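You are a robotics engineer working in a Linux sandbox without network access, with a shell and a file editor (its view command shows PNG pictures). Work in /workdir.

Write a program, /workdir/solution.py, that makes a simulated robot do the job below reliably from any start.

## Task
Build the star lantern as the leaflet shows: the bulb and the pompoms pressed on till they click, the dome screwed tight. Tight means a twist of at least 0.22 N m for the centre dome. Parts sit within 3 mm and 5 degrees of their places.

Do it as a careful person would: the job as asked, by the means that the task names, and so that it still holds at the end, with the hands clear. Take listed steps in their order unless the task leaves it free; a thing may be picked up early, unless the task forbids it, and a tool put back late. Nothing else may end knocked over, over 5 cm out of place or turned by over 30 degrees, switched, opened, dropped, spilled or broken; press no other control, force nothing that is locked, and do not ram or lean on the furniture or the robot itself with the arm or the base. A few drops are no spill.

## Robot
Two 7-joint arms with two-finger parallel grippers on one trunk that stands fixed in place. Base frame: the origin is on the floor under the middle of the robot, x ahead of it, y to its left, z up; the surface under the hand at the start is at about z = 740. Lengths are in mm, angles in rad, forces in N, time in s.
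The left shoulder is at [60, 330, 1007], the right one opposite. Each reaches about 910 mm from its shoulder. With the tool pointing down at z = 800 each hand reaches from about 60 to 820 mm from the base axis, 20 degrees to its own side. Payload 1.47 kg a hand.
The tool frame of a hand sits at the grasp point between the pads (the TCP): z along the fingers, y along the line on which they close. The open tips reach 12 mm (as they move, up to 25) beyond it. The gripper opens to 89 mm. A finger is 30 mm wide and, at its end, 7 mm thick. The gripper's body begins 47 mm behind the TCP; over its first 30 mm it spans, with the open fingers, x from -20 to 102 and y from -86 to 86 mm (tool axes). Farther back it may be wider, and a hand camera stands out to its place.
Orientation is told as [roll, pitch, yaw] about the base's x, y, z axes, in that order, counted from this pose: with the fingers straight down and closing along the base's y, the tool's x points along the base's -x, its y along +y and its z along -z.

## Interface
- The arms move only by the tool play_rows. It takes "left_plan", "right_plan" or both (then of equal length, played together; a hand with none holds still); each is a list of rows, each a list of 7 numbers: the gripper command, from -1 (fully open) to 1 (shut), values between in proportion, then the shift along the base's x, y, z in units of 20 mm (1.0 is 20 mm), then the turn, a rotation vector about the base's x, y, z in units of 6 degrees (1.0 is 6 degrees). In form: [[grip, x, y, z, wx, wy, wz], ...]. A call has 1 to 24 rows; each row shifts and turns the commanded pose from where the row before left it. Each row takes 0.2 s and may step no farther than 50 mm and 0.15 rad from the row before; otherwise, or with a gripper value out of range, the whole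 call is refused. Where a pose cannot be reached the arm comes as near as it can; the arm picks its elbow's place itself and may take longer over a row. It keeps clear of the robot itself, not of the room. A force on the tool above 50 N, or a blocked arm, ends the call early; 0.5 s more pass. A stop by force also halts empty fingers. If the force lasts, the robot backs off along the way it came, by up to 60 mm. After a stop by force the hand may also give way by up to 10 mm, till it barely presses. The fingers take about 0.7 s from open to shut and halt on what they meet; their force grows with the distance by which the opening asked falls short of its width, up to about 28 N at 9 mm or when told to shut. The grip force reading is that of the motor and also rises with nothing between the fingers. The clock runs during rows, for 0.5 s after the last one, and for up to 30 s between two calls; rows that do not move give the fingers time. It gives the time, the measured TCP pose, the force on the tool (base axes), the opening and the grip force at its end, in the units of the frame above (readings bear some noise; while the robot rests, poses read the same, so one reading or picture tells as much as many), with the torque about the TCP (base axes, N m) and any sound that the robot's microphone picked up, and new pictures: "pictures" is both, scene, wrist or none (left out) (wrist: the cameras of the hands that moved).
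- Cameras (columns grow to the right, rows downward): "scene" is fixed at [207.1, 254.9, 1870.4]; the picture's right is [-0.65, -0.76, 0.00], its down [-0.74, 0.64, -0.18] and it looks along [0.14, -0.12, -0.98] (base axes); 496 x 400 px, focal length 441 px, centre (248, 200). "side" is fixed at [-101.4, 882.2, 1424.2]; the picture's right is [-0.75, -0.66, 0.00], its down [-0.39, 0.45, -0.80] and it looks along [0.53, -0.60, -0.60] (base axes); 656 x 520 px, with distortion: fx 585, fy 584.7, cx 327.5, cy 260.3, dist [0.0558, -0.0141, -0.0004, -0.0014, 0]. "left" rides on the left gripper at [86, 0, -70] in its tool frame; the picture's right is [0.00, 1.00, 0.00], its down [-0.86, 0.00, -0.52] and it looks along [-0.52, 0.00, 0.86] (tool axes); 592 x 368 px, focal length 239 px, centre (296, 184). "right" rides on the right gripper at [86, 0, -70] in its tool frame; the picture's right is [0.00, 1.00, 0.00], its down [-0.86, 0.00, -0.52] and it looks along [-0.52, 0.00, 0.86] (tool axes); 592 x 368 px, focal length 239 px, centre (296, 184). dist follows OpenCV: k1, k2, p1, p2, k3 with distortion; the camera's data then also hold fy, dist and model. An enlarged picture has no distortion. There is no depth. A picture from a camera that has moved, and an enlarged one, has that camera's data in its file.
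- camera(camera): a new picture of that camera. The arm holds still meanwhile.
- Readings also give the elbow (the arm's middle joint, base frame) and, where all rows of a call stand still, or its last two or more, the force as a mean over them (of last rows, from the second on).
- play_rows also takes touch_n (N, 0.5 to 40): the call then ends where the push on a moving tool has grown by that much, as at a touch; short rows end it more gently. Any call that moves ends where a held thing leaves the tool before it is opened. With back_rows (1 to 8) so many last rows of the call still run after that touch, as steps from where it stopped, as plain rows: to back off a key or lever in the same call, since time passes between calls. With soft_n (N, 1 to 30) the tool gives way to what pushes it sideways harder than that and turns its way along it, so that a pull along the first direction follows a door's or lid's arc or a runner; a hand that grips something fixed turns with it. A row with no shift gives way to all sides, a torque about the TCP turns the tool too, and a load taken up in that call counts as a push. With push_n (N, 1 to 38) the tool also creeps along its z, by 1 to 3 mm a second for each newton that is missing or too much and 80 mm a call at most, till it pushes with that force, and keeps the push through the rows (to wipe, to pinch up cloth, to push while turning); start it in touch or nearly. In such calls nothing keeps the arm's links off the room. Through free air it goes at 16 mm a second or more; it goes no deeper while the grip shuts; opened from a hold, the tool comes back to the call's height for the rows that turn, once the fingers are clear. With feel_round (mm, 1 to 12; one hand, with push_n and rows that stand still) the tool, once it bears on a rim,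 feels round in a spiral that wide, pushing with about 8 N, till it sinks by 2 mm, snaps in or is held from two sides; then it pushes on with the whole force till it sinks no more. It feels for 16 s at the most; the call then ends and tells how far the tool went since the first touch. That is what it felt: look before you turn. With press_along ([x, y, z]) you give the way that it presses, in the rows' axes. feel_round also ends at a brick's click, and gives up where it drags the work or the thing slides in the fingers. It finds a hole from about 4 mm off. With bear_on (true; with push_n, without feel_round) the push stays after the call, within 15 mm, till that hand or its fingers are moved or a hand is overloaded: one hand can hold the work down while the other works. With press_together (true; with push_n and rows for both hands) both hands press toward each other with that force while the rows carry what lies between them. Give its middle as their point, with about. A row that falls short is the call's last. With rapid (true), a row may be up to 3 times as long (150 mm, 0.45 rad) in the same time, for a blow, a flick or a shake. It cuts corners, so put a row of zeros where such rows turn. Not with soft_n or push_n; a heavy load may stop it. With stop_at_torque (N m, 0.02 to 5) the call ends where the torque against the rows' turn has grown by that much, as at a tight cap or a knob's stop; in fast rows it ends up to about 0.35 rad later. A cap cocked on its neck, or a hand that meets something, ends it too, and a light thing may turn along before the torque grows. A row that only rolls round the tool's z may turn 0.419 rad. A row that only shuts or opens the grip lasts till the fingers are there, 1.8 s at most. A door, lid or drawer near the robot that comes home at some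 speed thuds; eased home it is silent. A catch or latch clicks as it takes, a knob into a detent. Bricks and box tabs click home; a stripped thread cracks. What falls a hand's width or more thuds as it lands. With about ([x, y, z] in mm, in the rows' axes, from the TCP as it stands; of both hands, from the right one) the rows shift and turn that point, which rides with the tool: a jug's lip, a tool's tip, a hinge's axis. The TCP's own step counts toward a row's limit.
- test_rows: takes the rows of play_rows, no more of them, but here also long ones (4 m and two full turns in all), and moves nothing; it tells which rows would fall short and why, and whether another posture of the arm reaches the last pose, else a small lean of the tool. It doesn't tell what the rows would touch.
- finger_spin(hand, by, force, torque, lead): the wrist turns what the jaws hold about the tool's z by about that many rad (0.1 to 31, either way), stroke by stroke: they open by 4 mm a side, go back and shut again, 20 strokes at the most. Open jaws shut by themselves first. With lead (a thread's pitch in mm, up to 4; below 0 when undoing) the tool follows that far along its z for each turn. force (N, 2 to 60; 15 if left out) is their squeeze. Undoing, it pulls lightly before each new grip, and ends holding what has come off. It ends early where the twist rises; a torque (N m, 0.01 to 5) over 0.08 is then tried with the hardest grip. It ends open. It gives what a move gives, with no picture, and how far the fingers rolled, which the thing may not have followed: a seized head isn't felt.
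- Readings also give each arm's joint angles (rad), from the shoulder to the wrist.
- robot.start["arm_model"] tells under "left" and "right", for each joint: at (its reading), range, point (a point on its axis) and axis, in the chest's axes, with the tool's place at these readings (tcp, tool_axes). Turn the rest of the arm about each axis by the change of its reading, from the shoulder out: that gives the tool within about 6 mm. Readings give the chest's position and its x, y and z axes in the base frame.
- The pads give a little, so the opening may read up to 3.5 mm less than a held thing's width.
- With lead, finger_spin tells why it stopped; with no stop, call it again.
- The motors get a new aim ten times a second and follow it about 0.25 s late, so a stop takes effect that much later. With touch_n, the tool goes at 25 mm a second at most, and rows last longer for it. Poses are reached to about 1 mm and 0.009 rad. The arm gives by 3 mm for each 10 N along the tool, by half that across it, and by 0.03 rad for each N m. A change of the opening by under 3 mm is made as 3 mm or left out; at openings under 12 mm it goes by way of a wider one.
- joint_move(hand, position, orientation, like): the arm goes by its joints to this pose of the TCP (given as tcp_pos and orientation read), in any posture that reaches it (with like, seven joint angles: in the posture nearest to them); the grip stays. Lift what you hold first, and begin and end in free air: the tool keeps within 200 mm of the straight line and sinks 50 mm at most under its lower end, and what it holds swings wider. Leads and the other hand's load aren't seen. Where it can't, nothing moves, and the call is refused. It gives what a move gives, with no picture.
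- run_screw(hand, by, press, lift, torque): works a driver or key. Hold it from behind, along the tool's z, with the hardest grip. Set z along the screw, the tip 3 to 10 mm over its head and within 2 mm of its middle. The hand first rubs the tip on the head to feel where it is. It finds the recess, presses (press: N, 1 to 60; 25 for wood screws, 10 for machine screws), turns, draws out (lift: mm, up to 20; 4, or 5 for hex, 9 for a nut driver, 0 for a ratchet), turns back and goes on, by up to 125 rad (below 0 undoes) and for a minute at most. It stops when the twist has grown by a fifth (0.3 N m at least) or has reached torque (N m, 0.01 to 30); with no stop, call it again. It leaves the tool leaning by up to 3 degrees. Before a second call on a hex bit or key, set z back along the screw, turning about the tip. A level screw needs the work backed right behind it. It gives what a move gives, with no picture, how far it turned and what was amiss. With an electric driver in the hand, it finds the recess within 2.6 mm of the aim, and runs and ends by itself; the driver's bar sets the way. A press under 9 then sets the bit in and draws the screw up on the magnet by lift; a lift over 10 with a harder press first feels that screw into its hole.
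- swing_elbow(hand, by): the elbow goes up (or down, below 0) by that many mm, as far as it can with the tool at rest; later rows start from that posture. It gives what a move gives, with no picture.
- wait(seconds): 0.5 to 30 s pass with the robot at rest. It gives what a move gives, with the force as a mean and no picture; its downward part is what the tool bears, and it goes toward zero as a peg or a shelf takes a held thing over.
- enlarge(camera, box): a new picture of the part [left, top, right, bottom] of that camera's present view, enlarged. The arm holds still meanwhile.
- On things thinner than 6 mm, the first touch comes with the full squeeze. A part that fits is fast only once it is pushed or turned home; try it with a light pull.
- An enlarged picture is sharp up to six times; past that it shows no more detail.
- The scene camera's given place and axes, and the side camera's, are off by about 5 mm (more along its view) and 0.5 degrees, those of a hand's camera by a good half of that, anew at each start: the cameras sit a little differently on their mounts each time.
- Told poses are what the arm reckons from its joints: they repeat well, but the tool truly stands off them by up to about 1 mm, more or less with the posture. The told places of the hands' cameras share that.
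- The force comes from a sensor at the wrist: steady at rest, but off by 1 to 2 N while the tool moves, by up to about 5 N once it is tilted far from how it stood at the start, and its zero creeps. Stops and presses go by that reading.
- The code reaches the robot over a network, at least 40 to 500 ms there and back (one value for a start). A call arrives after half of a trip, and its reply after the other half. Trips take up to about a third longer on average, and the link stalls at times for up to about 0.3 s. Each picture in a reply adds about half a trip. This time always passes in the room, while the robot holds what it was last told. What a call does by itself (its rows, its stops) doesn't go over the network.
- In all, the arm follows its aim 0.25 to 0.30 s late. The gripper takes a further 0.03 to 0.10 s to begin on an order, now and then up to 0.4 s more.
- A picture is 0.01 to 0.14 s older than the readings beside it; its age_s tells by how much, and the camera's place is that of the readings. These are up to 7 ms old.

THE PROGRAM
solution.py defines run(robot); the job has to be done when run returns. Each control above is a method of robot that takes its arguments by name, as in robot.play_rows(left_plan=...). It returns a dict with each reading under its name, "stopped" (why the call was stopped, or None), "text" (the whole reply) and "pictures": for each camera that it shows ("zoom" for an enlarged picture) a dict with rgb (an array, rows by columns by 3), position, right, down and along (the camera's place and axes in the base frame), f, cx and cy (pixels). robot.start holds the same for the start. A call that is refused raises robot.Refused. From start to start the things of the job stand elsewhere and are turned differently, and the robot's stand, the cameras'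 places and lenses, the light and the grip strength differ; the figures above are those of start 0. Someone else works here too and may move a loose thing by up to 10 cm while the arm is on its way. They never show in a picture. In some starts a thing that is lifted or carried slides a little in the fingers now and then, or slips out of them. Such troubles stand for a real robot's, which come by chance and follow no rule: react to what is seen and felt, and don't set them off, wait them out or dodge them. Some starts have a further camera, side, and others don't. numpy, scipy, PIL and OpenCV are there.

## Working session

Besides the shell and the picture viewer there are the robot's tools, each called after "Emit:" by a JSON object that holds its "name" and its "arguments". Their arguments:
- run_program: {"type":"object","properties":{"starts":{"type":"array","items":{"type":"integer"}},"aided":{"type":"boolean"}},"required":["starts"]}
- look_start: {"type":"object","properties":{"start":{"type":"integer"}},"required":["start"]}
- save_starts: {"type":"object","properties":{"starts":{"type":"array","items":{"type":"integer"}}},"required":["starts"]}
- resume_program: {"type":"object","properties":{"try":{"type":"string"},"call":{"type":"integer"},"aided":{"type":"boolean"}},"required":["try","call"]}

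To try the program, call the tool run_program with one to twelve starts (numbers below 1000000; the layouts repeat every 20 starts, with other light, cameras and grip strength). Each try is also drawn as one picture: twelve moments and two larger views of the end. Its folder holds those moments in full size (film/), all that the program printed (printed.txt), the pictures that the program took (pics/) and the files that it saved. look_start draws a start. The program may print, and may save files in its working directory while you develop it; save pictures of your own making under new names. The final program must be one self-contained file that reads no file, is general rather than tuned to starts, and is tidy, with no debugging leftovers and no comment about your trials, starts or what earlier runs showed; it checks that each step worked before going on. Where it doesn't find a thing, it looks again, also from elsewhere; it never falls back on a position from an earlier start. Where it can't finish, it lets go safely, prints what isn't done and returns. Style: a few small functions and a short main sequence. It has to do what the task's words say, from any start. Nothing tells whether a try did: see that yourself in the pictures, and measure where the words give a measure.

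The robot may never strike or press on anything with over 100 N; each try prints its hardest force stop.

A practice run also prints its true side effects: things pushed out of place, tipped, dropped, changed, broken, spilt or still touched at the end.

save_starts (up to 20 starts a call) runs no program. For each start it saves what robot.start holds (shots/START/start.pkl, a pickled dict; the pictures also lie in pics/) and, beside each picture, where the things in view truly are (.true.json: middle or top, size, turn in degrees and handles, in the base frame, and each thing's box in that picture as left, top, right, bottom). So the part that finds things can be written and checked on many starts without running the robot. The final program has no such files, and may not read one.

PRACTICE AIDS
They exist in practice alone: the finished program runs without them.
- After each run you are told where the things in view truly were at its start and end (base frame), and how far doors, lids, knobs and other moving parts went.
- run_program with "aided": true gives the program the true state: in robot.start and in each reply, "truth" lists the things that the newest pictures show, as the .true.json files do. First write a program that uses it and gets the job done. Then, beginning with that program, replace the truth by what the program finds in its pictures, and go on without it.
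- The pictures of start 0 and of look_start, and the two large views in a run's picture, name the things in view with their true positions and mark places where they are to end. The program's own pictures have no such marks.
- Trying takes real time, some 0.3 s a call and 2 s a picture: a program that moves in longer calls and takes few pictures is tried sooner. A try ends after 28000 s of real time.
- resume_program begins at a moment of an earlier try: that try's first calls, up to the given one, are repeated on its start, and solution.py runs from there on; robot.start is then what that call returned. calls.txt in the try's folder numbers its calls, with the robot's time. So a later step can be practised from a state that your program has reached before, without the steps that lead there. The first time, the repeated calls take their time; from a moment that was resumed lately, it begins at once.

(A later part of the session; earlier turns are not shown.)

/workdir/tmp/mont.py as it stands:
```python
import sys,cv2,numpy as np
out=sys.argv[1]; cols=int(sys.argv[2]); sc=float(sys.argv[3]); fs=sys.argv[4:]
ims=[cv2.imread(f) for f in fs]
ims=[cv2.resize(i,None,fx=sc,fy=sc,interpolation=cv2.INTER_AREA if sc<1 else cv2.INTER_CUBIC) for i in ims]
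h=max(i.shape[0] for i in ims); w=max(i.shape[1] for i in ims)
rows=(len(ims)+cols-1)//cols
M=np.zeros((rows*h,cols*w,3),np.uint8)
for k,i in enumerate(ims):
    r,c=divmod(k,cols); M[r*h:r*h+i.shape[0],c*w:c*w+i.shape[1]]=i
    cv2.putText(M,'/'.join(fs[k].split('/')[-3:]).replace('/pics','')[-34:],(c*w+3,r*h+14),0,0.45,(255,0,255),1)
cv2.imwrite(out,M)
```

View /workdir/tmp/m.png

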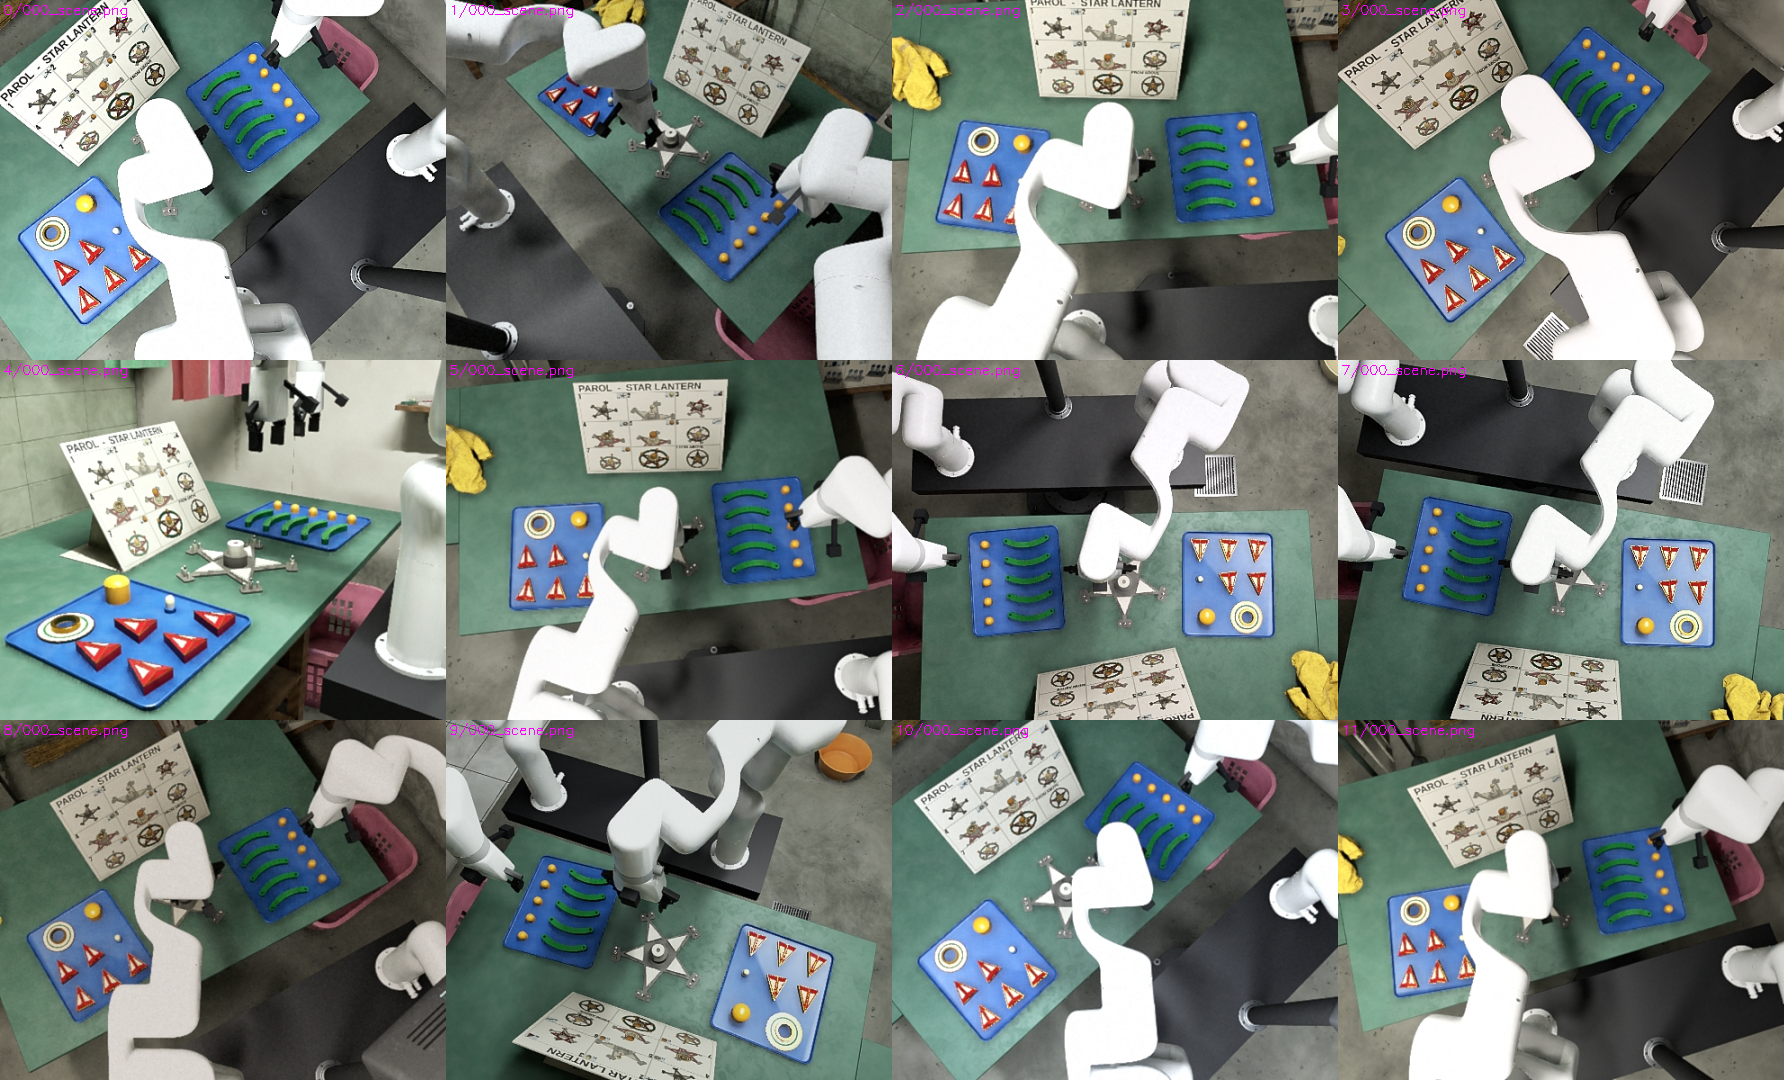

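```bash
cd /workdir; cat > tmp/lib0.py <<'E'
import numpy as np, cv2, pickle
from scipy.spatial.transform import Rotation as Rot
R0=np.diag([-1.,1,-1])
class Arm:
    def __init__(s,robot,side):
        s.r=robot; s.side=side; s.g=-1.; s.take(robot.start); s.p=s.pos.copy(); s.R=s.rot.copy()
    def take(s,o):
        s.o=o; s.pos=np.array(o[s.side+'_tcp_pos']); s.rot=Rot.from_euler('xyz',o[s.side+'_orientation']).as_matrix()@R0
    def go(s,p=None,R=None,g=None,step=45,astep=0.14,hold=0,**kw):
        p=s.p if p is None else np.array(p,float); R=s.R if R is None else R
        if g is not None: s.g=g
        d=p-s.p; w=Rot.from_matrix(R@s.R.T).as_rotvec()
        n=max(1,int(np.ceil(max(np.linalg.norm(d)/step,np.linalg.norm(w)/astep))))
        rows=[[s.g,*(d/n/20),*(w/n/np.radians(6))]]*n+[[s.g,0,0,0,0,0,0]]*hold
        rows=[[float(x) for x in r] for r in rows]
        while rows:
            o=s.r.play_rows(**{s.side+'_plan':rows[:24]},**kw); rows=rows[24:]
        s.take(o); s.p=p; s.R=R
        if o['stopped']: s.p=s.pos.copy(); s.R=s.rot.copy()
        return o
def ori(yaw=0,pitch=0,roll=0):
    return Rot.from_euler('xyz',np.radians([roll,pitch,yaw])).as_matrix()@R0
def save(name,pic):
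    cv2.imwrite(name+'.png',pic['rgb'][:,:,::-1]); pickle.dump(pic,open(name+'.pkl','wb'))
def proj(pic,P):
    d=np.asarray(P,float)-pic['position']; z=d@pic['along']
    return np.stack([pic['cx']+pic['f']*(d@pic['right'])/z,pic['cy']+pic['f']*(d@pic['down'])/z],-1)
E
cat tmp/lib0.py > solution.py; cat >> solution.py <<'E'
def run(robot):
    print(robot.start['truth'])
    print([m for m in dir(robot) if not m.startswith('_')])
    L=Arm(robot,'left')
    o=robot.enlarge(camera='side',box=[100,60,330,285]); print(o['text']); print({k:(v.shape if k=='rgb' else v) for k,v in o['pictures']['zoom'].items()})
    o=L.go([600,260,1020],ori(0,-15),pictures='wrist'); print(o['text'])
    for b in ([150,40,450,300],):
        o=robot.enlarge(camera='left',box=b)
        print({k:(v.shape if k=='rgb' else v) for k,v in o['pictures']['zoom'].items()})
    o=L.go([480,225,900],ori(0,0),pictures='wrist'); print(o['text'])
    o=robot.enlarge(camera='left',box=[150,40,450,300])
    print(o['truth'])
E
```

```text
(no output)
```

Emit:
{"name": "run_program", "arguments": {"starts": [0], "aided": true}}

```text
start 0: the program ran to its end; ended at 4 s after 5 calls; force stops 0; side effects: none; picture: runs/002_start0/film.png
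truly, at the start (base frame, mm): lantern frame middle [500.0, 225.0, 768.0], turned -89.0 degrees; star point middle [359.0, 618.0, 757.0], turned -9.0 degrees; ring arc middle [362.0, -42.0, 752.0], turned -5.0 degrees; star point middle [357.0, 531.0, 757.0], turned -5.0 degrees; ring arc middle [418.0, -46.0, 752.0], turned -5.0 degrees; star point middle [356.0, 444.0, 757.0], turned -1.0 degrees; ring arc middle [474.0, -50.0, 752.0], turned -5.0 degrees; star point middle [459.0, 620.0, 757.0], turned 3.0 degrees; ring arc middle [529.0, -55.0, 752.0], turned -5.0 degrees; star point middle [457.0, 533.0, 757.0], turned 7.0 degrees; ring arc middle [585.0, -59.0, 752.0], turned -5.0 degrees; halo disc middle [558.0, 584.0, 751.0], turned -91.0 degrees; pompom middle [349.0, -169.0, 756.0], turned -95.0 degrees; pompom middle [407.0, -174.0, 756.0], turned -95.0 degrees; pompom middle [465.0, -178.0, 756.0], turned -95.0 degrees; pompom middle [522.0, -183.0, 756.0], turned -95.0 degrees
truly, at the end (base frame, mm): lantern frame middle [500.0, 225.0, 768.0], turned -89.0 degrees; star point middle [359.0, 618.0, 757.0], turned -9.0 degrees; ring arc middle [362.0, -42.0, 752.0], turned -5.0 degrees; star point middle [357.0, 531.0, 757.0], turned -5.0 degrees; ring arc middle [418.0, -46.0, 752.0], turned -5.0 degrees; star point middle [356.0, 444.0, 757.0], turned -1.0 degrees; ring arc middle [474.0, -50.0, 752.0], turned -5.0 degrees; star point middle [459.0, 620.0, 757.0], turned 3.0 degrees; ring arc middle [529.0, -55.0, 752.0], turned -5.0 degrees; star point middle [457.0, 533.0, 757.0], turned 7.0 degrees; ring arc middle [585.0, -59.0, 752.0], turned -5.0 degrees; halo disc middle [558.0, 584.0, 751.0], turned -91.0 degrees; pompom middle [349.0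, -169.0, 756.0], turned -95.0 degrees; pompom middle [407.0, -174.0, 756.0], turned -95.0 degrees; pompom middle [465.0, -178.0, 756.0], turned -95.0 degrees; pompom middle [522.0, -183.0, 756.0], turned -95.0 degrees
force: 0.0
right_joint angles: [1.456, -0.293, -0.86, 1.948, -0.225, 1.395, -2.484]
right_elbow: [93.9, -386.1, 1296.9]
left joints allow a turn about the tool's z of: [0.175, -5.934]
chest position: [0.0, -0.0, 1006.9]
chest axes: [[1.0, 0.0, 0.0], [0.0, 1.0, 0.0], [0.0, 0.0, 1.0]]
[{'name': 'lantern frame', 'centre': [500.0, 225.0, 768.0], 'size': [272.0, 259.0, 56.0], 'yaw': -89.0, 'tilt': 0, 'foot_top_z': [740.0, 796.0]}, {'name': 'star point', 'centre': [359.0, 618.0, 757.0], 'size': [69.0, 56.0, 26.0], 'yaw': -9.0, 'tilt': 0, 'foot_top_z': [744.0, 770.0]}, {'name': 'ring arc', 'centre': [362.0, -42.0, 752.0], 'size': [33.0, 140.0, 16.0], 'yaw': -5.0, 'tilt': 1, 'foot_top_z': [744.0, 760.0]}, {'name': 'star point', 'centre': [357.0, 531.0, 757.0], 'size': [69.0, 56.0, 26.0], 'yaw': -5.0, 'tilt': 0, 'foot_top_z': [744.0, 770.0]}, {'name': 'ring arc', 'centre': [418.0, -46.0, 752.0], 'size': [33.0, 140.0, 16.0], 'yaw': -5.0, 'tilt': 1, 'foot_top_z': [744.0, 760.0]}, {'name': 'star point', 'centre': [356.0, 444.0, 757.0], 'size': [69.0, 56.0, 26.0], 'yaw': -1.0, 'tilt': 0, 'foot_top_z': [744.0, 770.0]}, {'name': 'ring arc', 'centre': [474.0, -50.0, 752.0], 'size': [33.0, 140.0, 16.0], 'yaw': -5.0, 'tilt': 1, 'foot_top_z': [744.0, 760.0]}, {'name': 'star point', 'centre': [459.0, 620.0, 757.0], 'size': [69.0, 56.0, 26.0], 'yaw': 3.0, 'tilt': 0, 'foot_top_z': [744.0, 770.0]}, {'name': 'ring arc', 'centre': [529.0, -55.0, 752.0], 'size': [33.0, 140.0, 16.0], 'yaw': -5.0, 'tilt': 1, 'foot_top_z': [744.0, 760.0]}, {'name': 'star point', 'centre': [457.0, 533.0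, 757.0], 'size': [69.0, 56.0, 26.0], 'yaw': 7.0, 'tilt': 0, 'foot_top_z': [744.0, 770.0]}, {'name': 'ring arc', 'centre': [585.0, -59.0, 752.0], 'size': [33.0, 140.0, 16.0], 'yaw': -5.0, 'tilt': 1, 'foot_top_z': [744.0, 760.0]}, {'name': 'halo disc', 'centre': [558.0, 584.0, 751.0], 'size': [96.0, 96.0, 14.0], 'yaw': -91.0, 'tilt': 0, 'foot_top_z': [744.0, 758.0]}, {'name': 'pompom', 'centre': [349.0, -169.0, 756.0], 'size': [25.0, 25.0, 24.0], 'yaw': -95.0, 'tilt': 0, 'foot_top_z': [744.0, 768.0]}, {'name': 'pompom', 'centre': [407.0, -174.0, 756.0], 'size': [25.0, 25.0, 24.0], 'yaw': -95.0, 'tilt': 0, 'foot_top_z': [744.0, 768.0]}, {'name': 'pompom', 'centre': [465.0, -178.0, 756.0], 'size': [25.0, 25.0, 24.0], 'yaw': -95.0, 'tilt': 0, 'foot_top_z': [744.0, 768.0]}, {'name': 'pompom', 'centre': [522.0, -183.0, 756.0], 'size': [25.0, 25.0, 24.0], 'yaw': -95.0, 'tilt': 0, 'foot_top_z': [744.0, 768.0]}]
```

```bash
cd /workdir; ls -R runs/002_start0; cut -c1-600 runs/002_start0/printed.txt | head -40; cat runs/002_start0/calls.txt | cut -c1-300
```

```text
runs/002_start0:
calls.txt
film
film.png
pics
printed.txt
solution.py

runs/002_start0/film:
00_0s.png
01_0s.png
02_0s.png
03_0s.png
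04_0s.png
05_0s.png
06_4s.png
07_4s.png
08_4s.png
09_4s.png
10_4s.png
11_4s.png

runs/002_start0/pics:
000_left.json
000_left.png
000_right.json
000_right.png
000_scene.json
000_scene.png
000_side.json
000_side.png
001_zoom.json
001_zoom.png
002_left.json
002_left.png
003_zoom.json
003_zoom.png
004_left.json
004_left.png
005_zoom.json
005_zoom.png
[{'name': 'lantern frame', 'centre': [500.0, 225.0, 768.0], 'size': [272.0, 259.0, 56.0], 'yaw': -89.0, 'tilt': 0, 'foot_top_z': [740.0, 796.0]}, {'name': 'star point', 'centre': [359.0, 618.0, 757.0], 'size': [69.0, 56.0, 26.0], 'yaw': -9.0, 'tilt': 0, 'foot_top_z': [744.0, 770.0]}, {'name': 'ring arc', 'centre': [362.0, -42.0, 752.0], 'size': [33.0, 140.0, 16.0], 'yaw': -5.0, 'tilt': 1, 'foot_top_z': [744.0, 760.0]}, {'name': 'star point', 'centre': [357.0, 531.0, 757.0], 'size': [69.0, 56.0, 26.0], 'yaw': -5.0, 'tilt': 0, 'foot_top_z': [744.0, 770.0]}, {'name': 'ring arc', 'centre': [418.0,
['Refused', 'start']
2.33 times; it has an f, cx and cy of its own
{'position': array([-101.4,  882.2, 1424.2]), 'right': array([-0.749 , -0.6626,  0.    ]), 'down': array([-0.3946,  0.446 , -0.8033]), 'along': array([ 0.5323, -0.6017, -0.5955]), 'f': 1361.8, 'cx': 587.2, 'cy': 463.3, 'age_s': 0.081, 'rgb': (521, 656, 3)}
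time_s: 2.0
left_tcp_pos: [601.0, 260.3, 1020.3]
left_orientation: [0.004, -0.262, -0.002]
left_force: [0.2, -0.1, 0.4]
left_torque: [0.01, 0.05, 0.01]
left_width: 88.8
left_grasp_force: 0.0
left_joint angles: [0.567, 0.038, -0.433, 1.927, -0.03, 0.922, -2.99]
left_elbow: [121.0, 317.0, 1298.0]
right_tcp_pos: [441.4, -139.1, 1064.7]
right_orientation: [0.0, 0.0, 0.0]
right_force: [0.2, 0.2, -0.1]
right_torque: [-0.03, 0.04, 0.0]
right_width: 88.8
right_grasp_force: 0.0
right_joint angles: [1.456, -0.293, -0.86, 1.948, -0.225, 1.395, -2.484]
right_elbow: [93.9, -386.1, 1296.9]
left joints allow a turn about the tool's z of: [0.0, -5.934]
chest position: [0.0, -0.0, 1006.9]
chest axes: [[1.0, -0.0001, 0.0001], [0.0001, 1.0, 0.0], [-0.0001, 0.0, 1.0]]
{'position': array([ 498.9,  259.8, 1064.2]), 'right': array([9.0e-04, 1.0e+00, 3.2e-03]), 'down': array([ 0.6919, -0.0029,  0.722 ]), 'along': array([ 0.722 ,  0.0016, -0.6919]), 'f': 338.5, 'cx': 290.3, 'cy': 203.8, 'age_s': 0.049, 'rgb': (368, 592, 3)}
time_s: 3.7
left_tcp_pos: [480.0, 224.5, 899.4]
left_orientation: [0.001, -0.002, 0.004]
left_force: [-0.1, 0.1, -0.4]
left_torque: [-0.02, 0.0, 0.0]
left_width: 88.8
left_grasp_force: 0.0
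left_joint angles: [0.607, -0.04, -0.358, 2.29, -0.021, 0.887, -2.876]
left_elbow: [100.9, 324.0, 1302.1]
right_tcp_pos: [441.4, -139.0, 1064.7]
right_orientation: [0.0, 0.0, 0.0]
right_force: [0.4, -0.1, 0.0]
right_torque: [0.0, 0.06, 0.0]
right_width: 88.8
right_grasp_force: 0.0
1 0.1 s enlarge
2 2.0 s play_rows
3 2.2 s enlarge
4 3.7 s play_rows
5 4.0 s enlarge
```

View /workdir/runs/002_start0/pics/001_zoom.png

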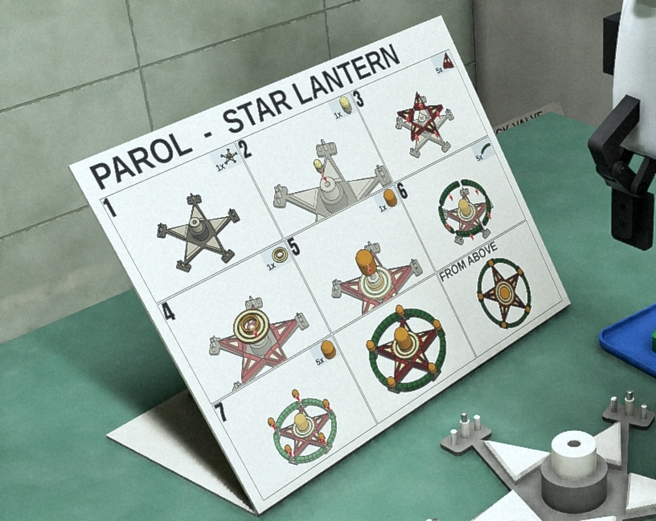

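View /workdir/runs/002_start0/pics/002_left.png

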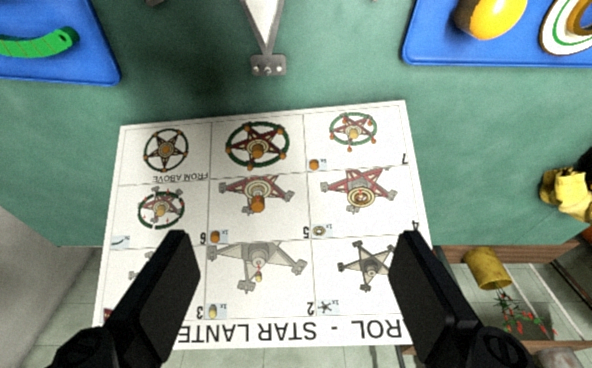

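View /workdir/runs/002_start0/pics/005_zoom.png

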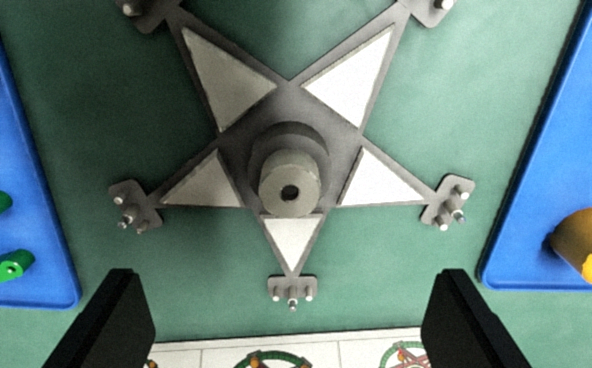

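View /workdir/runs/002_start0/film.png

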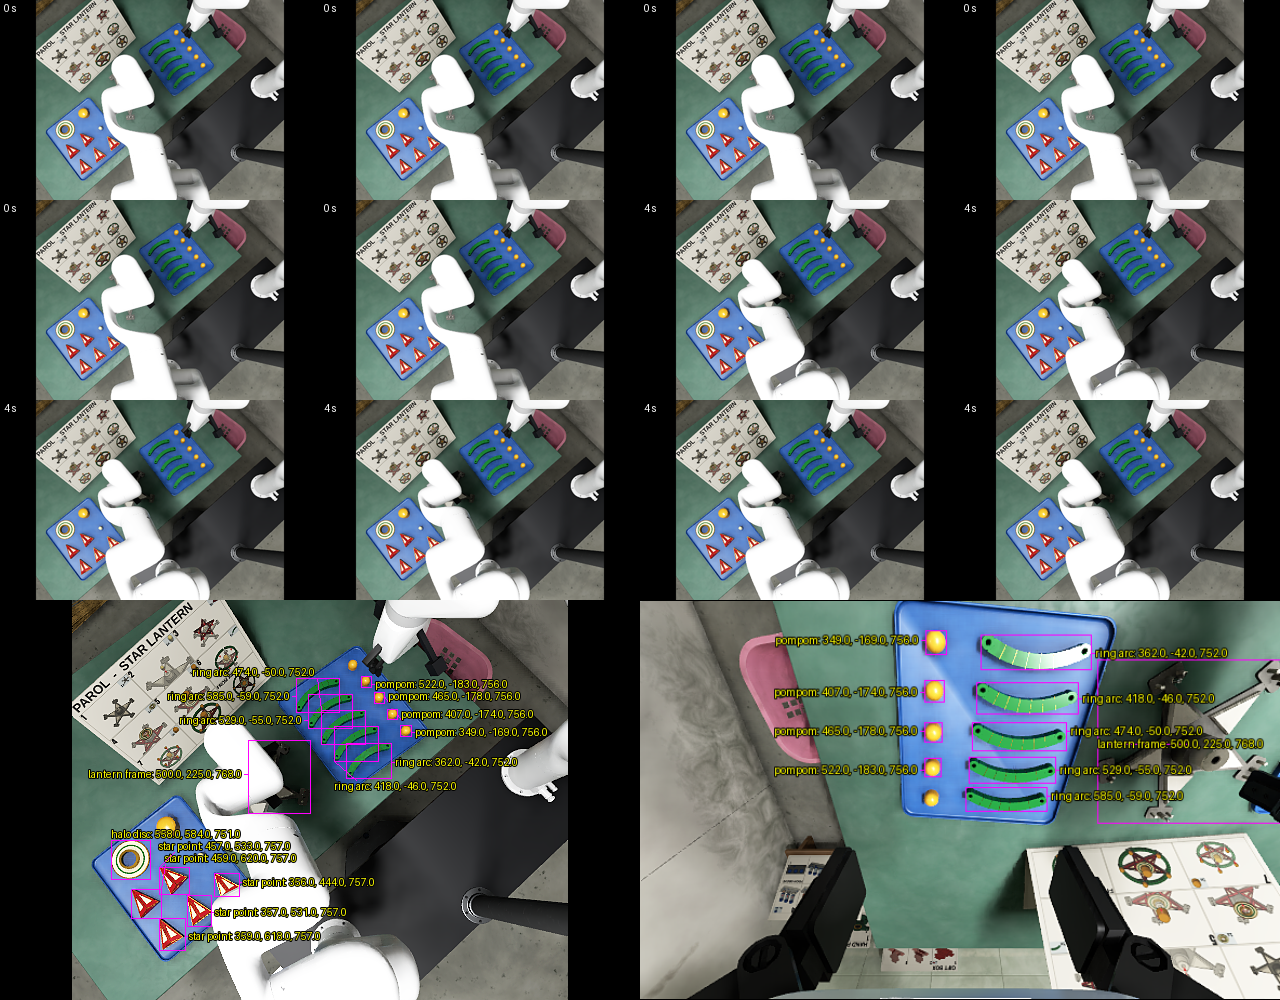

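```bash
cd /workdir; cat >> tmp/lib0.py <<'E'
def zoom(robot,cam,pic,P,half,name):
    u,v=proj(pic,P); H,W=pic['rgb'].shape[:2]
    hx=half; hy=half*H/W
    u=np.clip(u,hx,W-hx); v=np.clip(v,hy,H-hy)
    o=robot.enlarge(camera=cam,box=[float(u-hx),float(v-hy),float(u+hx),float(v+hy)])
    save(name,o['pictures']['zoom']); return o['pictures']['zoom']
def campose(target,dist,yaw,elev):
    # tool pose so that camera looks at target; elev: angle below horizon; yaw: heading
    R=ori(yaw,(elev-58.86))
    al=R@np.array([-0.5171,0,0.8559]); c=np.array(target)-al*dist
    return c-R@np.array([86,0,-70]),R
E
cat tmp/lib0.py > solution.py; cat >> solution.py <<'E'
def run(robot):
    L=Arm(robot,'left'); Rr=Arm(robot,'right')
    o=L.go([590,250,1030],ori(0,-30),pictures='wrist'); pic=o['pictures']['left']; save('leaf',pic)
    k=0
    for v in (80,145,215):
        for u in (170,265,360):
            o=robot.enlarge(camera='left',box=[u-62,v-39,u+62,v+39]); save(f'leaf{k}',o['pictures']['zoom']); k+=1
    def view(A,name,tg,dist,yaw,elev,halves=(100,)):
        p,R=campose(tg,dist,yaw,elev); o=A.go(p,R,pictures='wrist'); pic=o['pictures'][A.side]; save(name,pic)
        print(name,p,o['stopped'],A.pos,[l for l in o['text'].split('\n') if 'allow' in l or 'short' in l])
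        for h in halves: zoom(robot,A.side,pic,tg,h,f'{name}_z{h}')
        return pic
    view(L,'frame_top',[500,225,750],300,0,90,(200,))
    view(L,'frame_side',[490,225,770],260,0,45,(60,))
    view(L,'bulb_top',[470,450,750],200,0,90,(50,))
    view(L,'bulb_side',[470,450,760],230,0,40,(50,))
    view(L,'pt_top',[457,533,757],200,0,90,(90,))
    view(L,'pt_side',[457,533,757],230,0,45,(80,))
    view(L,'halo_top',[558,584,751],200,0,90,(110,))
    view(L,'halo_side',[558,584,751],230,0,45,(80,))
    view(L,'dome_top',[560,470,770],200,0,90,(90,))
    view(L,'dome_side',[560,470,770],230,0,40,(80,))
    view(Rr,'arc_top',[474,-50,752],200,0,90,(110,))
    view(Rr,'arc_side',[474,-50,752],230,0,45,(90,))
    view(Rr,'pom_top',[465,-178,756],200,0,90,(50,))
    view(Rr,'pom_side',[465,-178,756],230,0,40,(50,))
E
```

```text
(no output)
```

Emit:
{"name": "run_program", "arguments": {"starts": [0], "aided": true}}

```text
start 0: the program ran to its end; ended at 38 s after 38 calls; force stops 0; side effects: none; picture: runs/003_start0/film.png
truly, at the start (base frame, mm): lantern frame middle [500.0, 225.0, 768.0], turned -89.0 degrees; star point middle [359.0, 618.0, 757.0], turned -9.0 degrees; ring arc middle [362.0, -42.0, 752.0], turned -5.0 degrees; star point middle [357.0, 531.0, 757.0], turned -5.0 degrees; ring arc middle [418.0, -46.0, 752.0], turned -5.0 degrees; star point middle [356.0, 444.0, 757.0], turned -1.0 degrees; ring arc middle [474.0, -50.0, 752.0], turned -5.0 degrees; star point middle [459.0, 620.0, 757.0], turned 3.0 degrees; ring arc middle [529.0, -55.0, 752.0], turned -5.0 degrees; star point middle [457.0, 533.0, 757.0], turned 7.0 degrees; ring arc middle [585.0, -59.0, 752.0], turned -5.0 degrees; halo disc middle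 [558.0, 584.0, 751.0], turned -91.0 degrees; pompom middle [349.0, -169.0, 756.0], turned -95.0 degrees; pompom middle [407.0, -174.0, 756.0], turned -95.0 degrees; pompom middle [465.0, -178.0, 756.0], turned -95.0 degrees; pompom middle [522.0, -183.0, 756.0], turned -95.0 degrees
truly, at the end (base frame, mm): lantern frame middle [500.0, 225.0, 768.0], turned -89.0 degrees; star point middle [359.0, 618.0, 757.0], turned -9.0 degrees; ring arc middle [362.0, -42.0, 752.0], turned -5.0 degrees; star point middle [357.0, 531.0, 757.0], turned -5.0 degrees; ring arc middle [418.0, -46.0, 752.0], turned -5.0 degrees; star point middle [356.0, 444.0, 757.0], turned -1.0 degrees; ring arc middle [474.0, -50.0, 752.0], turned -5.0 degrees; star point middle [459.0, 620.0, 757.0], turned 3.0 degrees; ring arc middle [529.0, -55.0, 752.0], turned -5.0 degrees; star point middle [457.0, 533.0, 757.0], turned 7.0 degrees; ring arc middle [585.0, -59.0, 752.0], turned -5.0 degrees; halo disc middle [558.0, 584.0, 751.0], turned -91.0 degrees; pompom middle [349.0, -169.0, 756.0], turned -95.0 degrees; pompom middle [407.0, -174.0, 756.0], turned -95.0 degrees; pompom middle [465.0, -178.0, 756.0], turned -95.0 degrees; pompom middle [522.0, -183.0, 756.0], turned -95.0 degrees
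frame_top [537.41575474 225.         945.60687896] None [537.4 225.1 945.9] ["left joints allow a turn about the tool's z of: [0.0, -6.283]"]
frame_side [406.42499102 225.         906.48755967] None [406.5 224.8 906.6] ["left joints allow a turn about the tool's z of: [1.047, -6.283]"]
bulb_top [507.4134264  450.         845.60901801] None [506.8 450.5 845.1] ["left joints allow a turn about the tool's z of: [0.349, -6.283]"]
bulb_side [397.82773724 450.         869.40039043] None [397.7 449.5 870.2] ["left joints allow a turn about the tool's z of: [0.349, -6.283]"]
pt_top [494.4134264  533.         852.60901801] None [494.4 532.8 853. ] ["left joints allow a turn about the tool's z of: [0.175, -6.283]"]
pt_side [394.63724678 533.         872.27431608] None [394.8 533.1 873.2] ["left joints allow a turn about the tool's z of: [0.175, -6.283]"]
halo_top [595.4134264  584.         846.60901801] None [575.4 579.  849.4] ['left hand out of reach, approached as far as the arm can: row 6 (row 6: joint 7 at its end (1 is at the shoulder); short by 21.0 mm and 0.07 rad)', "left joints allow a turn about the tool's z of: [0.0, -6.109]"]
halo_side [495.63724678 584.         866.27431608] None [475.6 578.9 869.6] ["left joints allow a turn about the tool's z of: [0.175, -5.934]"]
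dome_top [597.4134264  470.         865.60901801] None [577.9 466.5 868.1] ["left joints allow a turn about the tool's z of: [0.175, -6.109]"]
dome_side [487.82773724 470.         879.40039043] None [468.8 464.9 882.9] ["left joints allow a turn about the tool's z of: [0.349, -5.585]"]
arc_top [511.4134264  -50.         847.60901801] None [511.4 -50.6 847. ] ["right joints allow a turn about the tool's z of: [6.283, -0.175]"]
arc_side [411.63724678 -50.         867.27431608] None [412.  -50.7 866.3] ["right joints allow a turn about the tool's z of: [5.585, -0.698]"]
pom_top [ 502.4134264  -178.          851.60901801] None [ 502.1 -178.7  851.1] ["right joints allow a turn about the tool's z of: [6.283, 0.0]"]
pom_side [ 392.82773724 -178.          865.40039043] None [ 392.6 -178.3  865.5] ["right joints allow a turn about the tool's z of: [6.283, -1.222]"]
```

```bash
cd /workdir; ls runs/003_start0; D=runs/003_start0; F=$(dirname $(find $D -name leaf0.png)); python3 - <<E
import cv2,numpy as np
ims=[cv2.imread(f'$F/leaf{k}.png')[::-1,::-1] for k in range(8,-1,-1)]
cv2.imwrite('tmp/m.png',np.vstack([np.hstack(ims[i*3:i*3+3]) for i in range(3)]))
E
python3 tmp/mont.py tmp/m2.png 3 1 $F/{frame_top,frame_side,bulb_top,bulb_side,pt_top,pt_side,halo_top,halo_side,dome_top,dome_side,arc_top,arc_side}_z*.png
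```

```text
arc_side.pkl
arc_side.png
arc_side_z90.pkl
arc_side_z90.png
arc_top.pkl
arc_top.png
arc_top_z110.pkl
arc_top_z110.png
bulb_side.pkl
bulb_side.png
bulb_side_z50.pkl
bulb_side_z50.png
bulb_top.pkl
bulb_top.png
bulb_top_z50.pkl
bulb_top_z50.png
calls.txt
dome_side.pkl
dome_side.png
dome_side_z80.pkl
dome_side_z80.png
dome_top.pkl
dome_top.png
dome_top_z90.pkl
dome_top_z90.png
film
film.png
frame_side.pkl
frame_side.png
frame_side_z60.pkl
frame_side_z60.png
frame_top.pkl
frame_top.png
frame_top_z200.pkl
frame_top_z200.png
halo_side.pkl
halo_side.png
halo_side_z80.pkl
halo_side_z80.png
halo_top.pkl
halo_top.png
halo_top_z110.pkl
halo_top_z110.png
leaf.pkl
leaf.png
leaf0.pkl
leaf0.png
leaf1.pkl
leaf1.png
leaf2.pkl
leaf2.png
leaf3.pkl
leaf3.png
leaf4.pkl
leaf4.png
leaf5.pkl
leaf5.png
leaf6.pkl
leaf6.png
leaf7.pkl
leaf7.png
leaf8.pkl
leaf8.png
pics
pom_side.pkl
pom_side.png
pom_side_z50.pkl
pom_side_z50.png
pom_top.pkl
pom_top.png
pom_top_z50.pkl
pom_top_z50.png
printed.txt
pt_side.pkl
pt_side.png
pt_side_z80.pkl
pt_side_z80.png
pt_top.pkl
pt_top.png
pt_top_z90.pkl
pt_top_z90.png
solution.py
```

View /workdir/tmp/m.png

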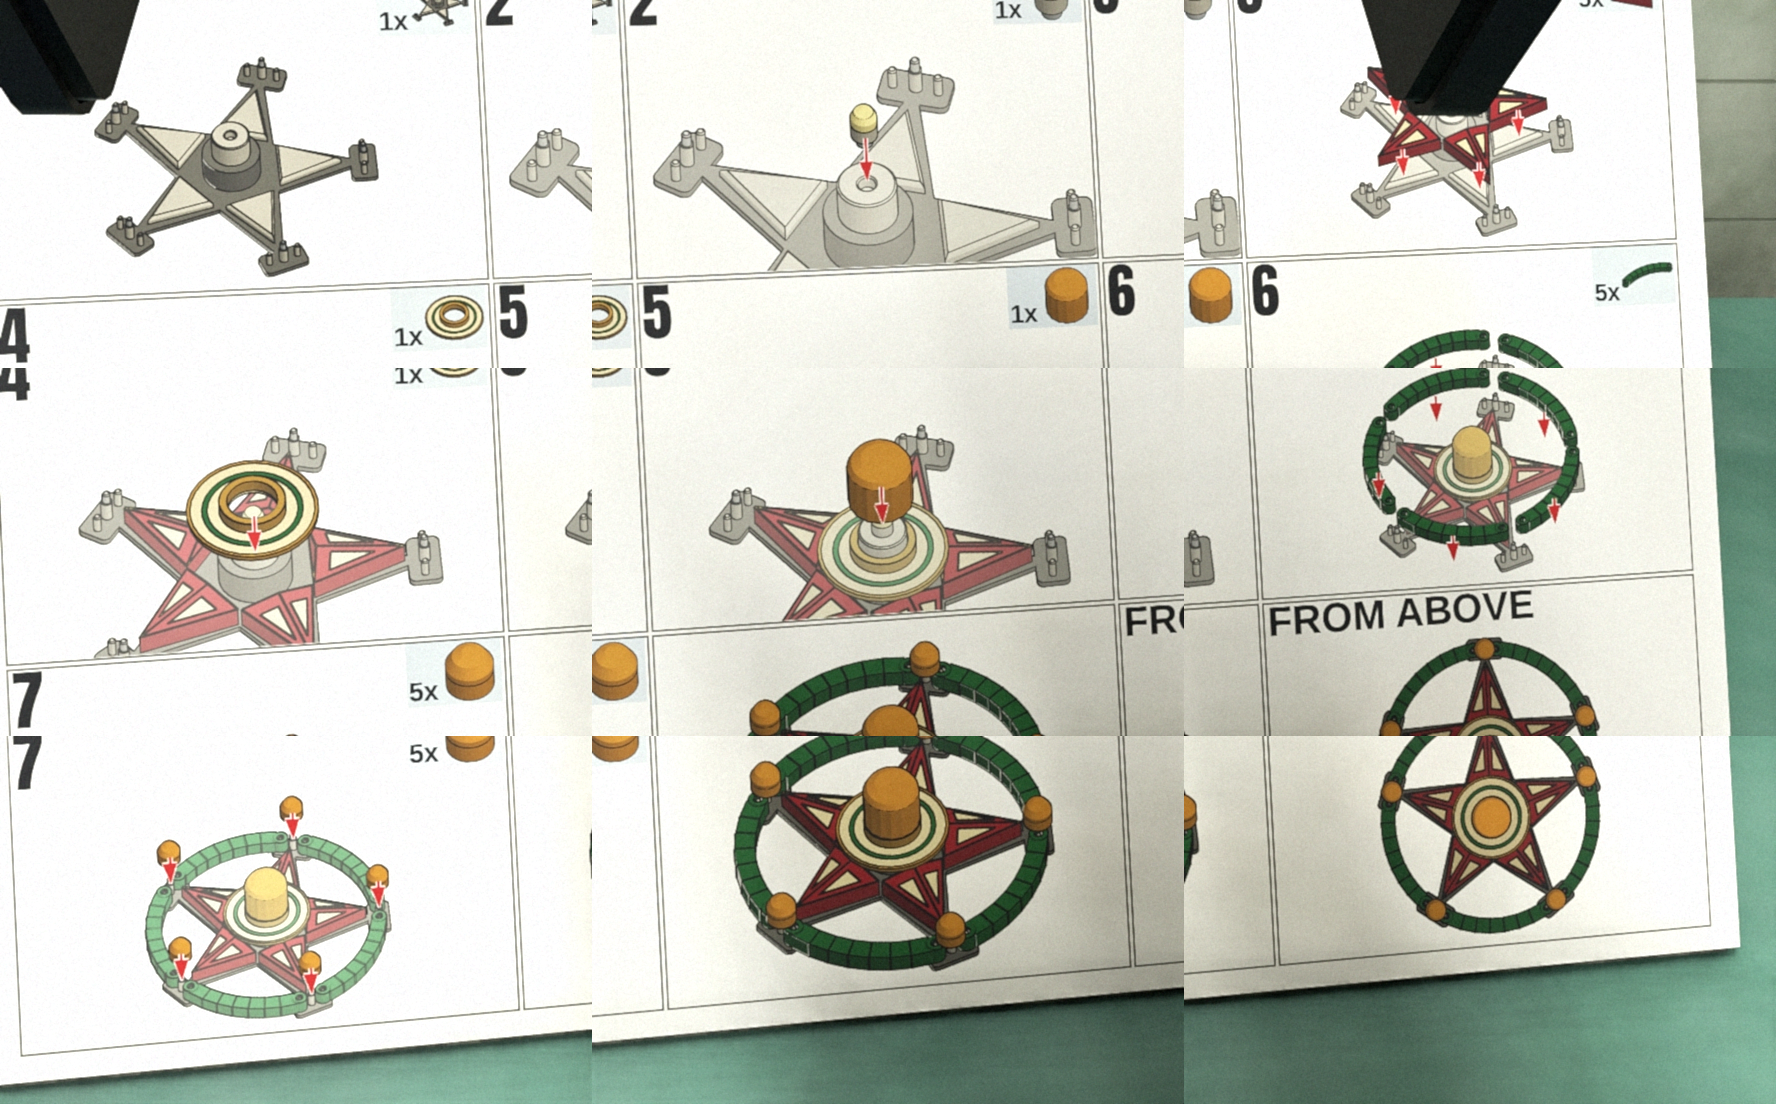

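View /workdir/tmp/m2.png

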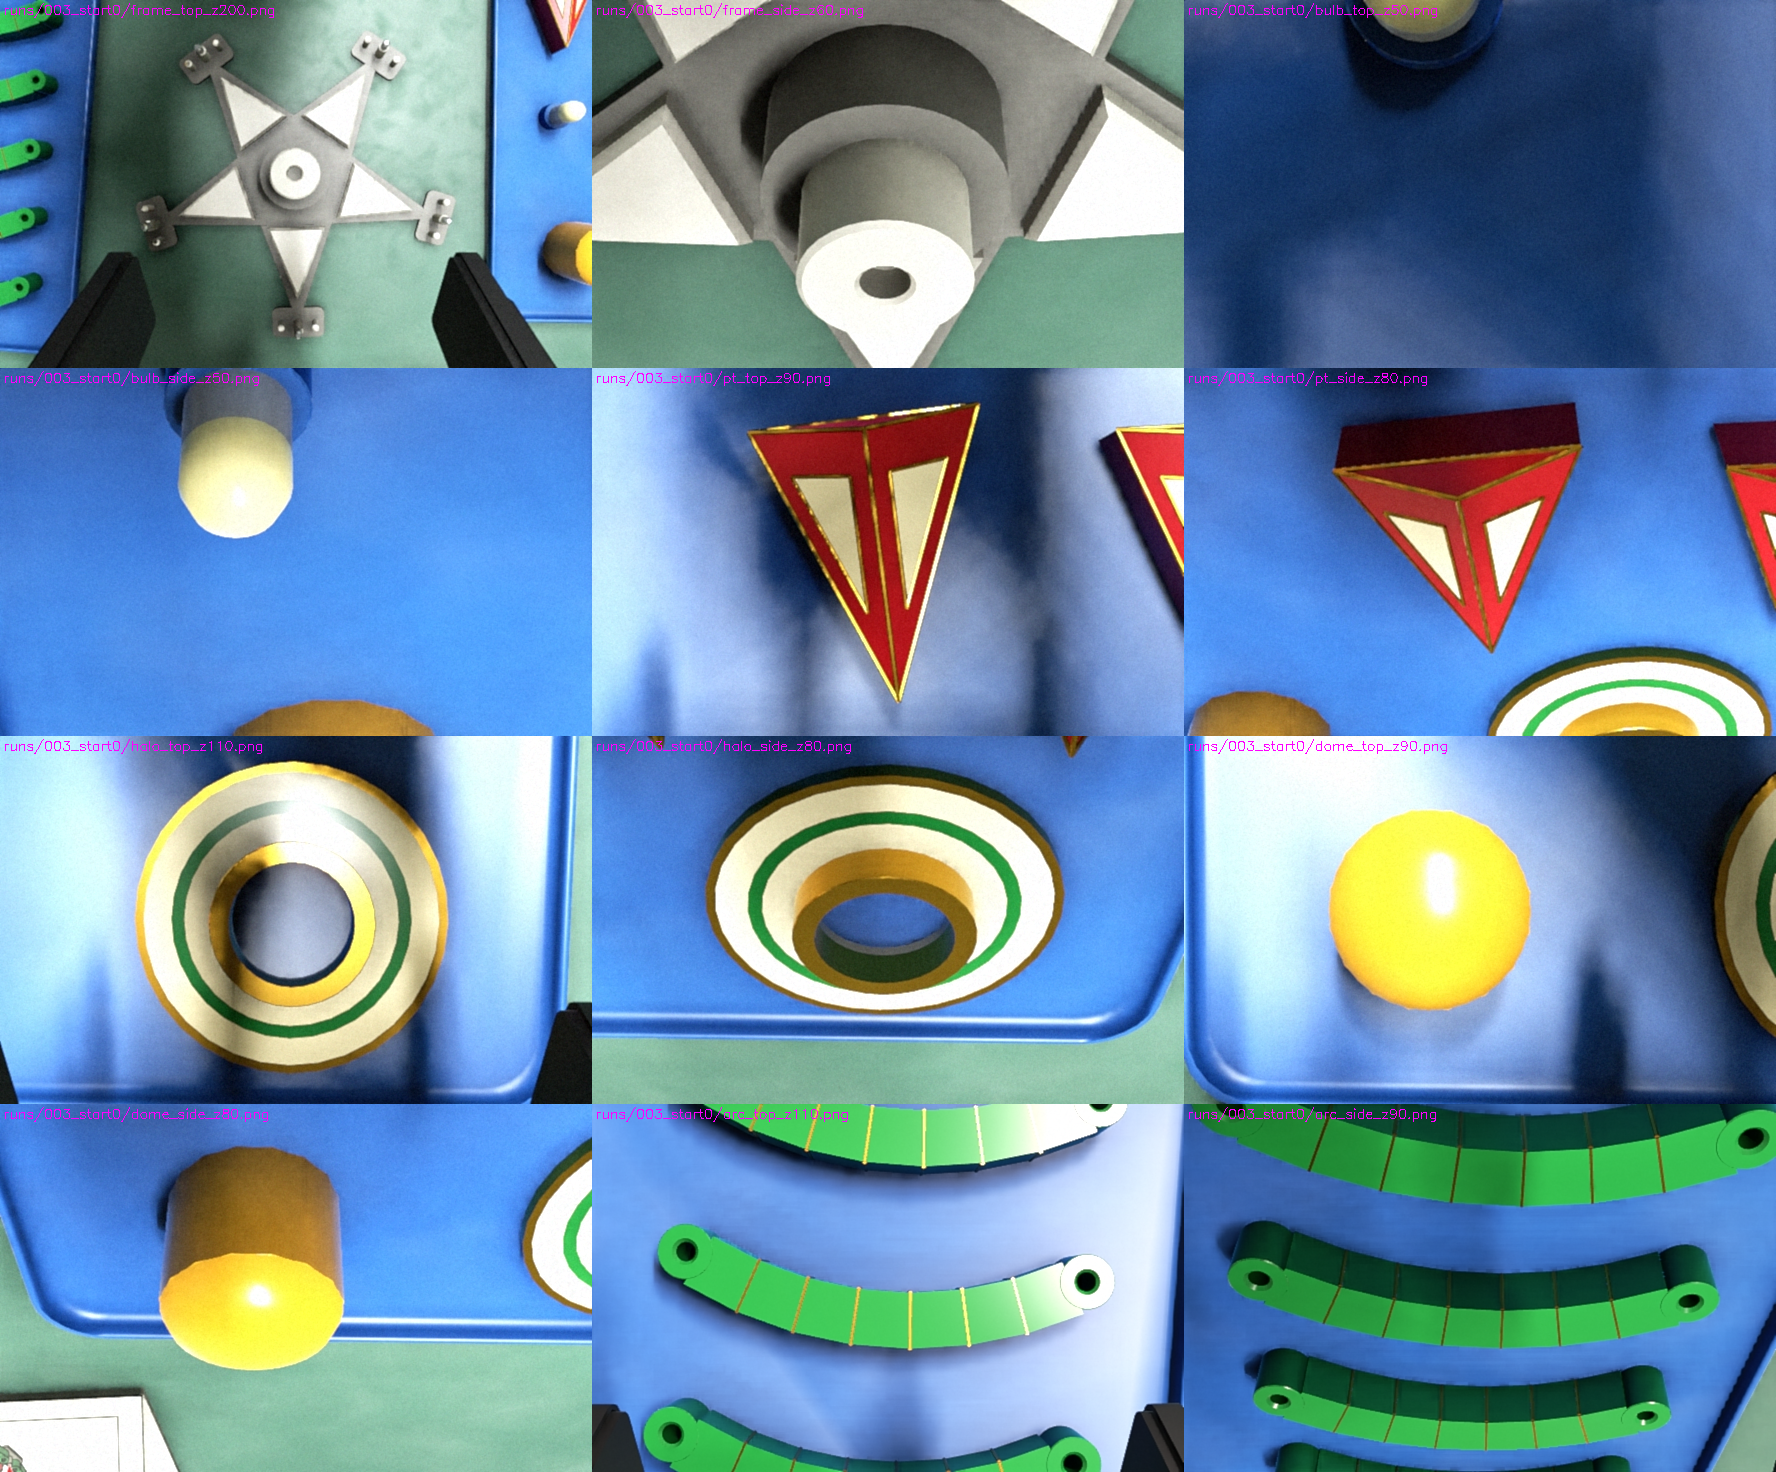

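```bash
cd /workdir; pip list 2>/dev/null | head -40
cat tmp/lib0.py > solution.py; cat >> solution.py <<'E'
def run(robot):
    L=Arm(robot,'left'); Rr=Arm(robot,'right')
    def view(A,name,tg,dist,yaw,elev,zs=()):
        p,R=campose(tg,dist,yaw,elev); o=A.go(p,R,hold=1,pictures='wrist'); pic=o['pictures'][A.side]; save(name,pic)
        print(name,p,o['stopped'],A.pos,o[A.side+'_joint angles'],[l for l in o['text'].split('\n') if 'short' in l])
        if np.linalg.norm(A.pos-p)>3: A.p=A.pos.copy(); A.R=A.rot.copy()
        for k,(P,h) in enumerate(zs): zoom(robot,A.side,pic,P,h,f'{name}_z{k}')
        return pic
    c=np.array([488,225,750.])
    tip=lambda k: c+124*np.array([np.cos(np.radians(1+72*k)),np.sin(np.radians(1+72*k)),0.05])
    for yaw in (10,90,180,270):
        view(L,f'f{yaw}_90',c,270,yaw,90,[(c,205)])
        view(L,f'f{yaw}_60',c,270,yaw,60,[(c,190)])
    view(L,'pad_a',tip(2),170,270,60,[(tip(2),50)])
    view(L,'pad_b',tip(2),170,180,60,[(tip(2),50)])
    view(L,'pad_c',tip(2),200,145,90,[(tip(2),50)])
    view(L,'pad_d',tip(2),260,60,30,[(tip(2),50),(c+[0,0,25],60)])
    view(L,'pad_e',tip(3),280,30,30,[(tip(3),50),(c+[0,0,25],60),(c+[-50,-38,0],50)])
    view(L,'bulb_a',[440,450,760],280,20,30,[([440,450,760],50),([457,533,757],50),([560,470,770],50),([558,584,751],50)])
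    view(L,'bulb_b',[440,450,760],220,20,90,[([440,450,760],50)])
    view(Rr,'pom_a',[465,-178,756],260,-20,30,[([465,-178,756],50),([474,-50,752],60)])
E
```

```text
(no output)
```

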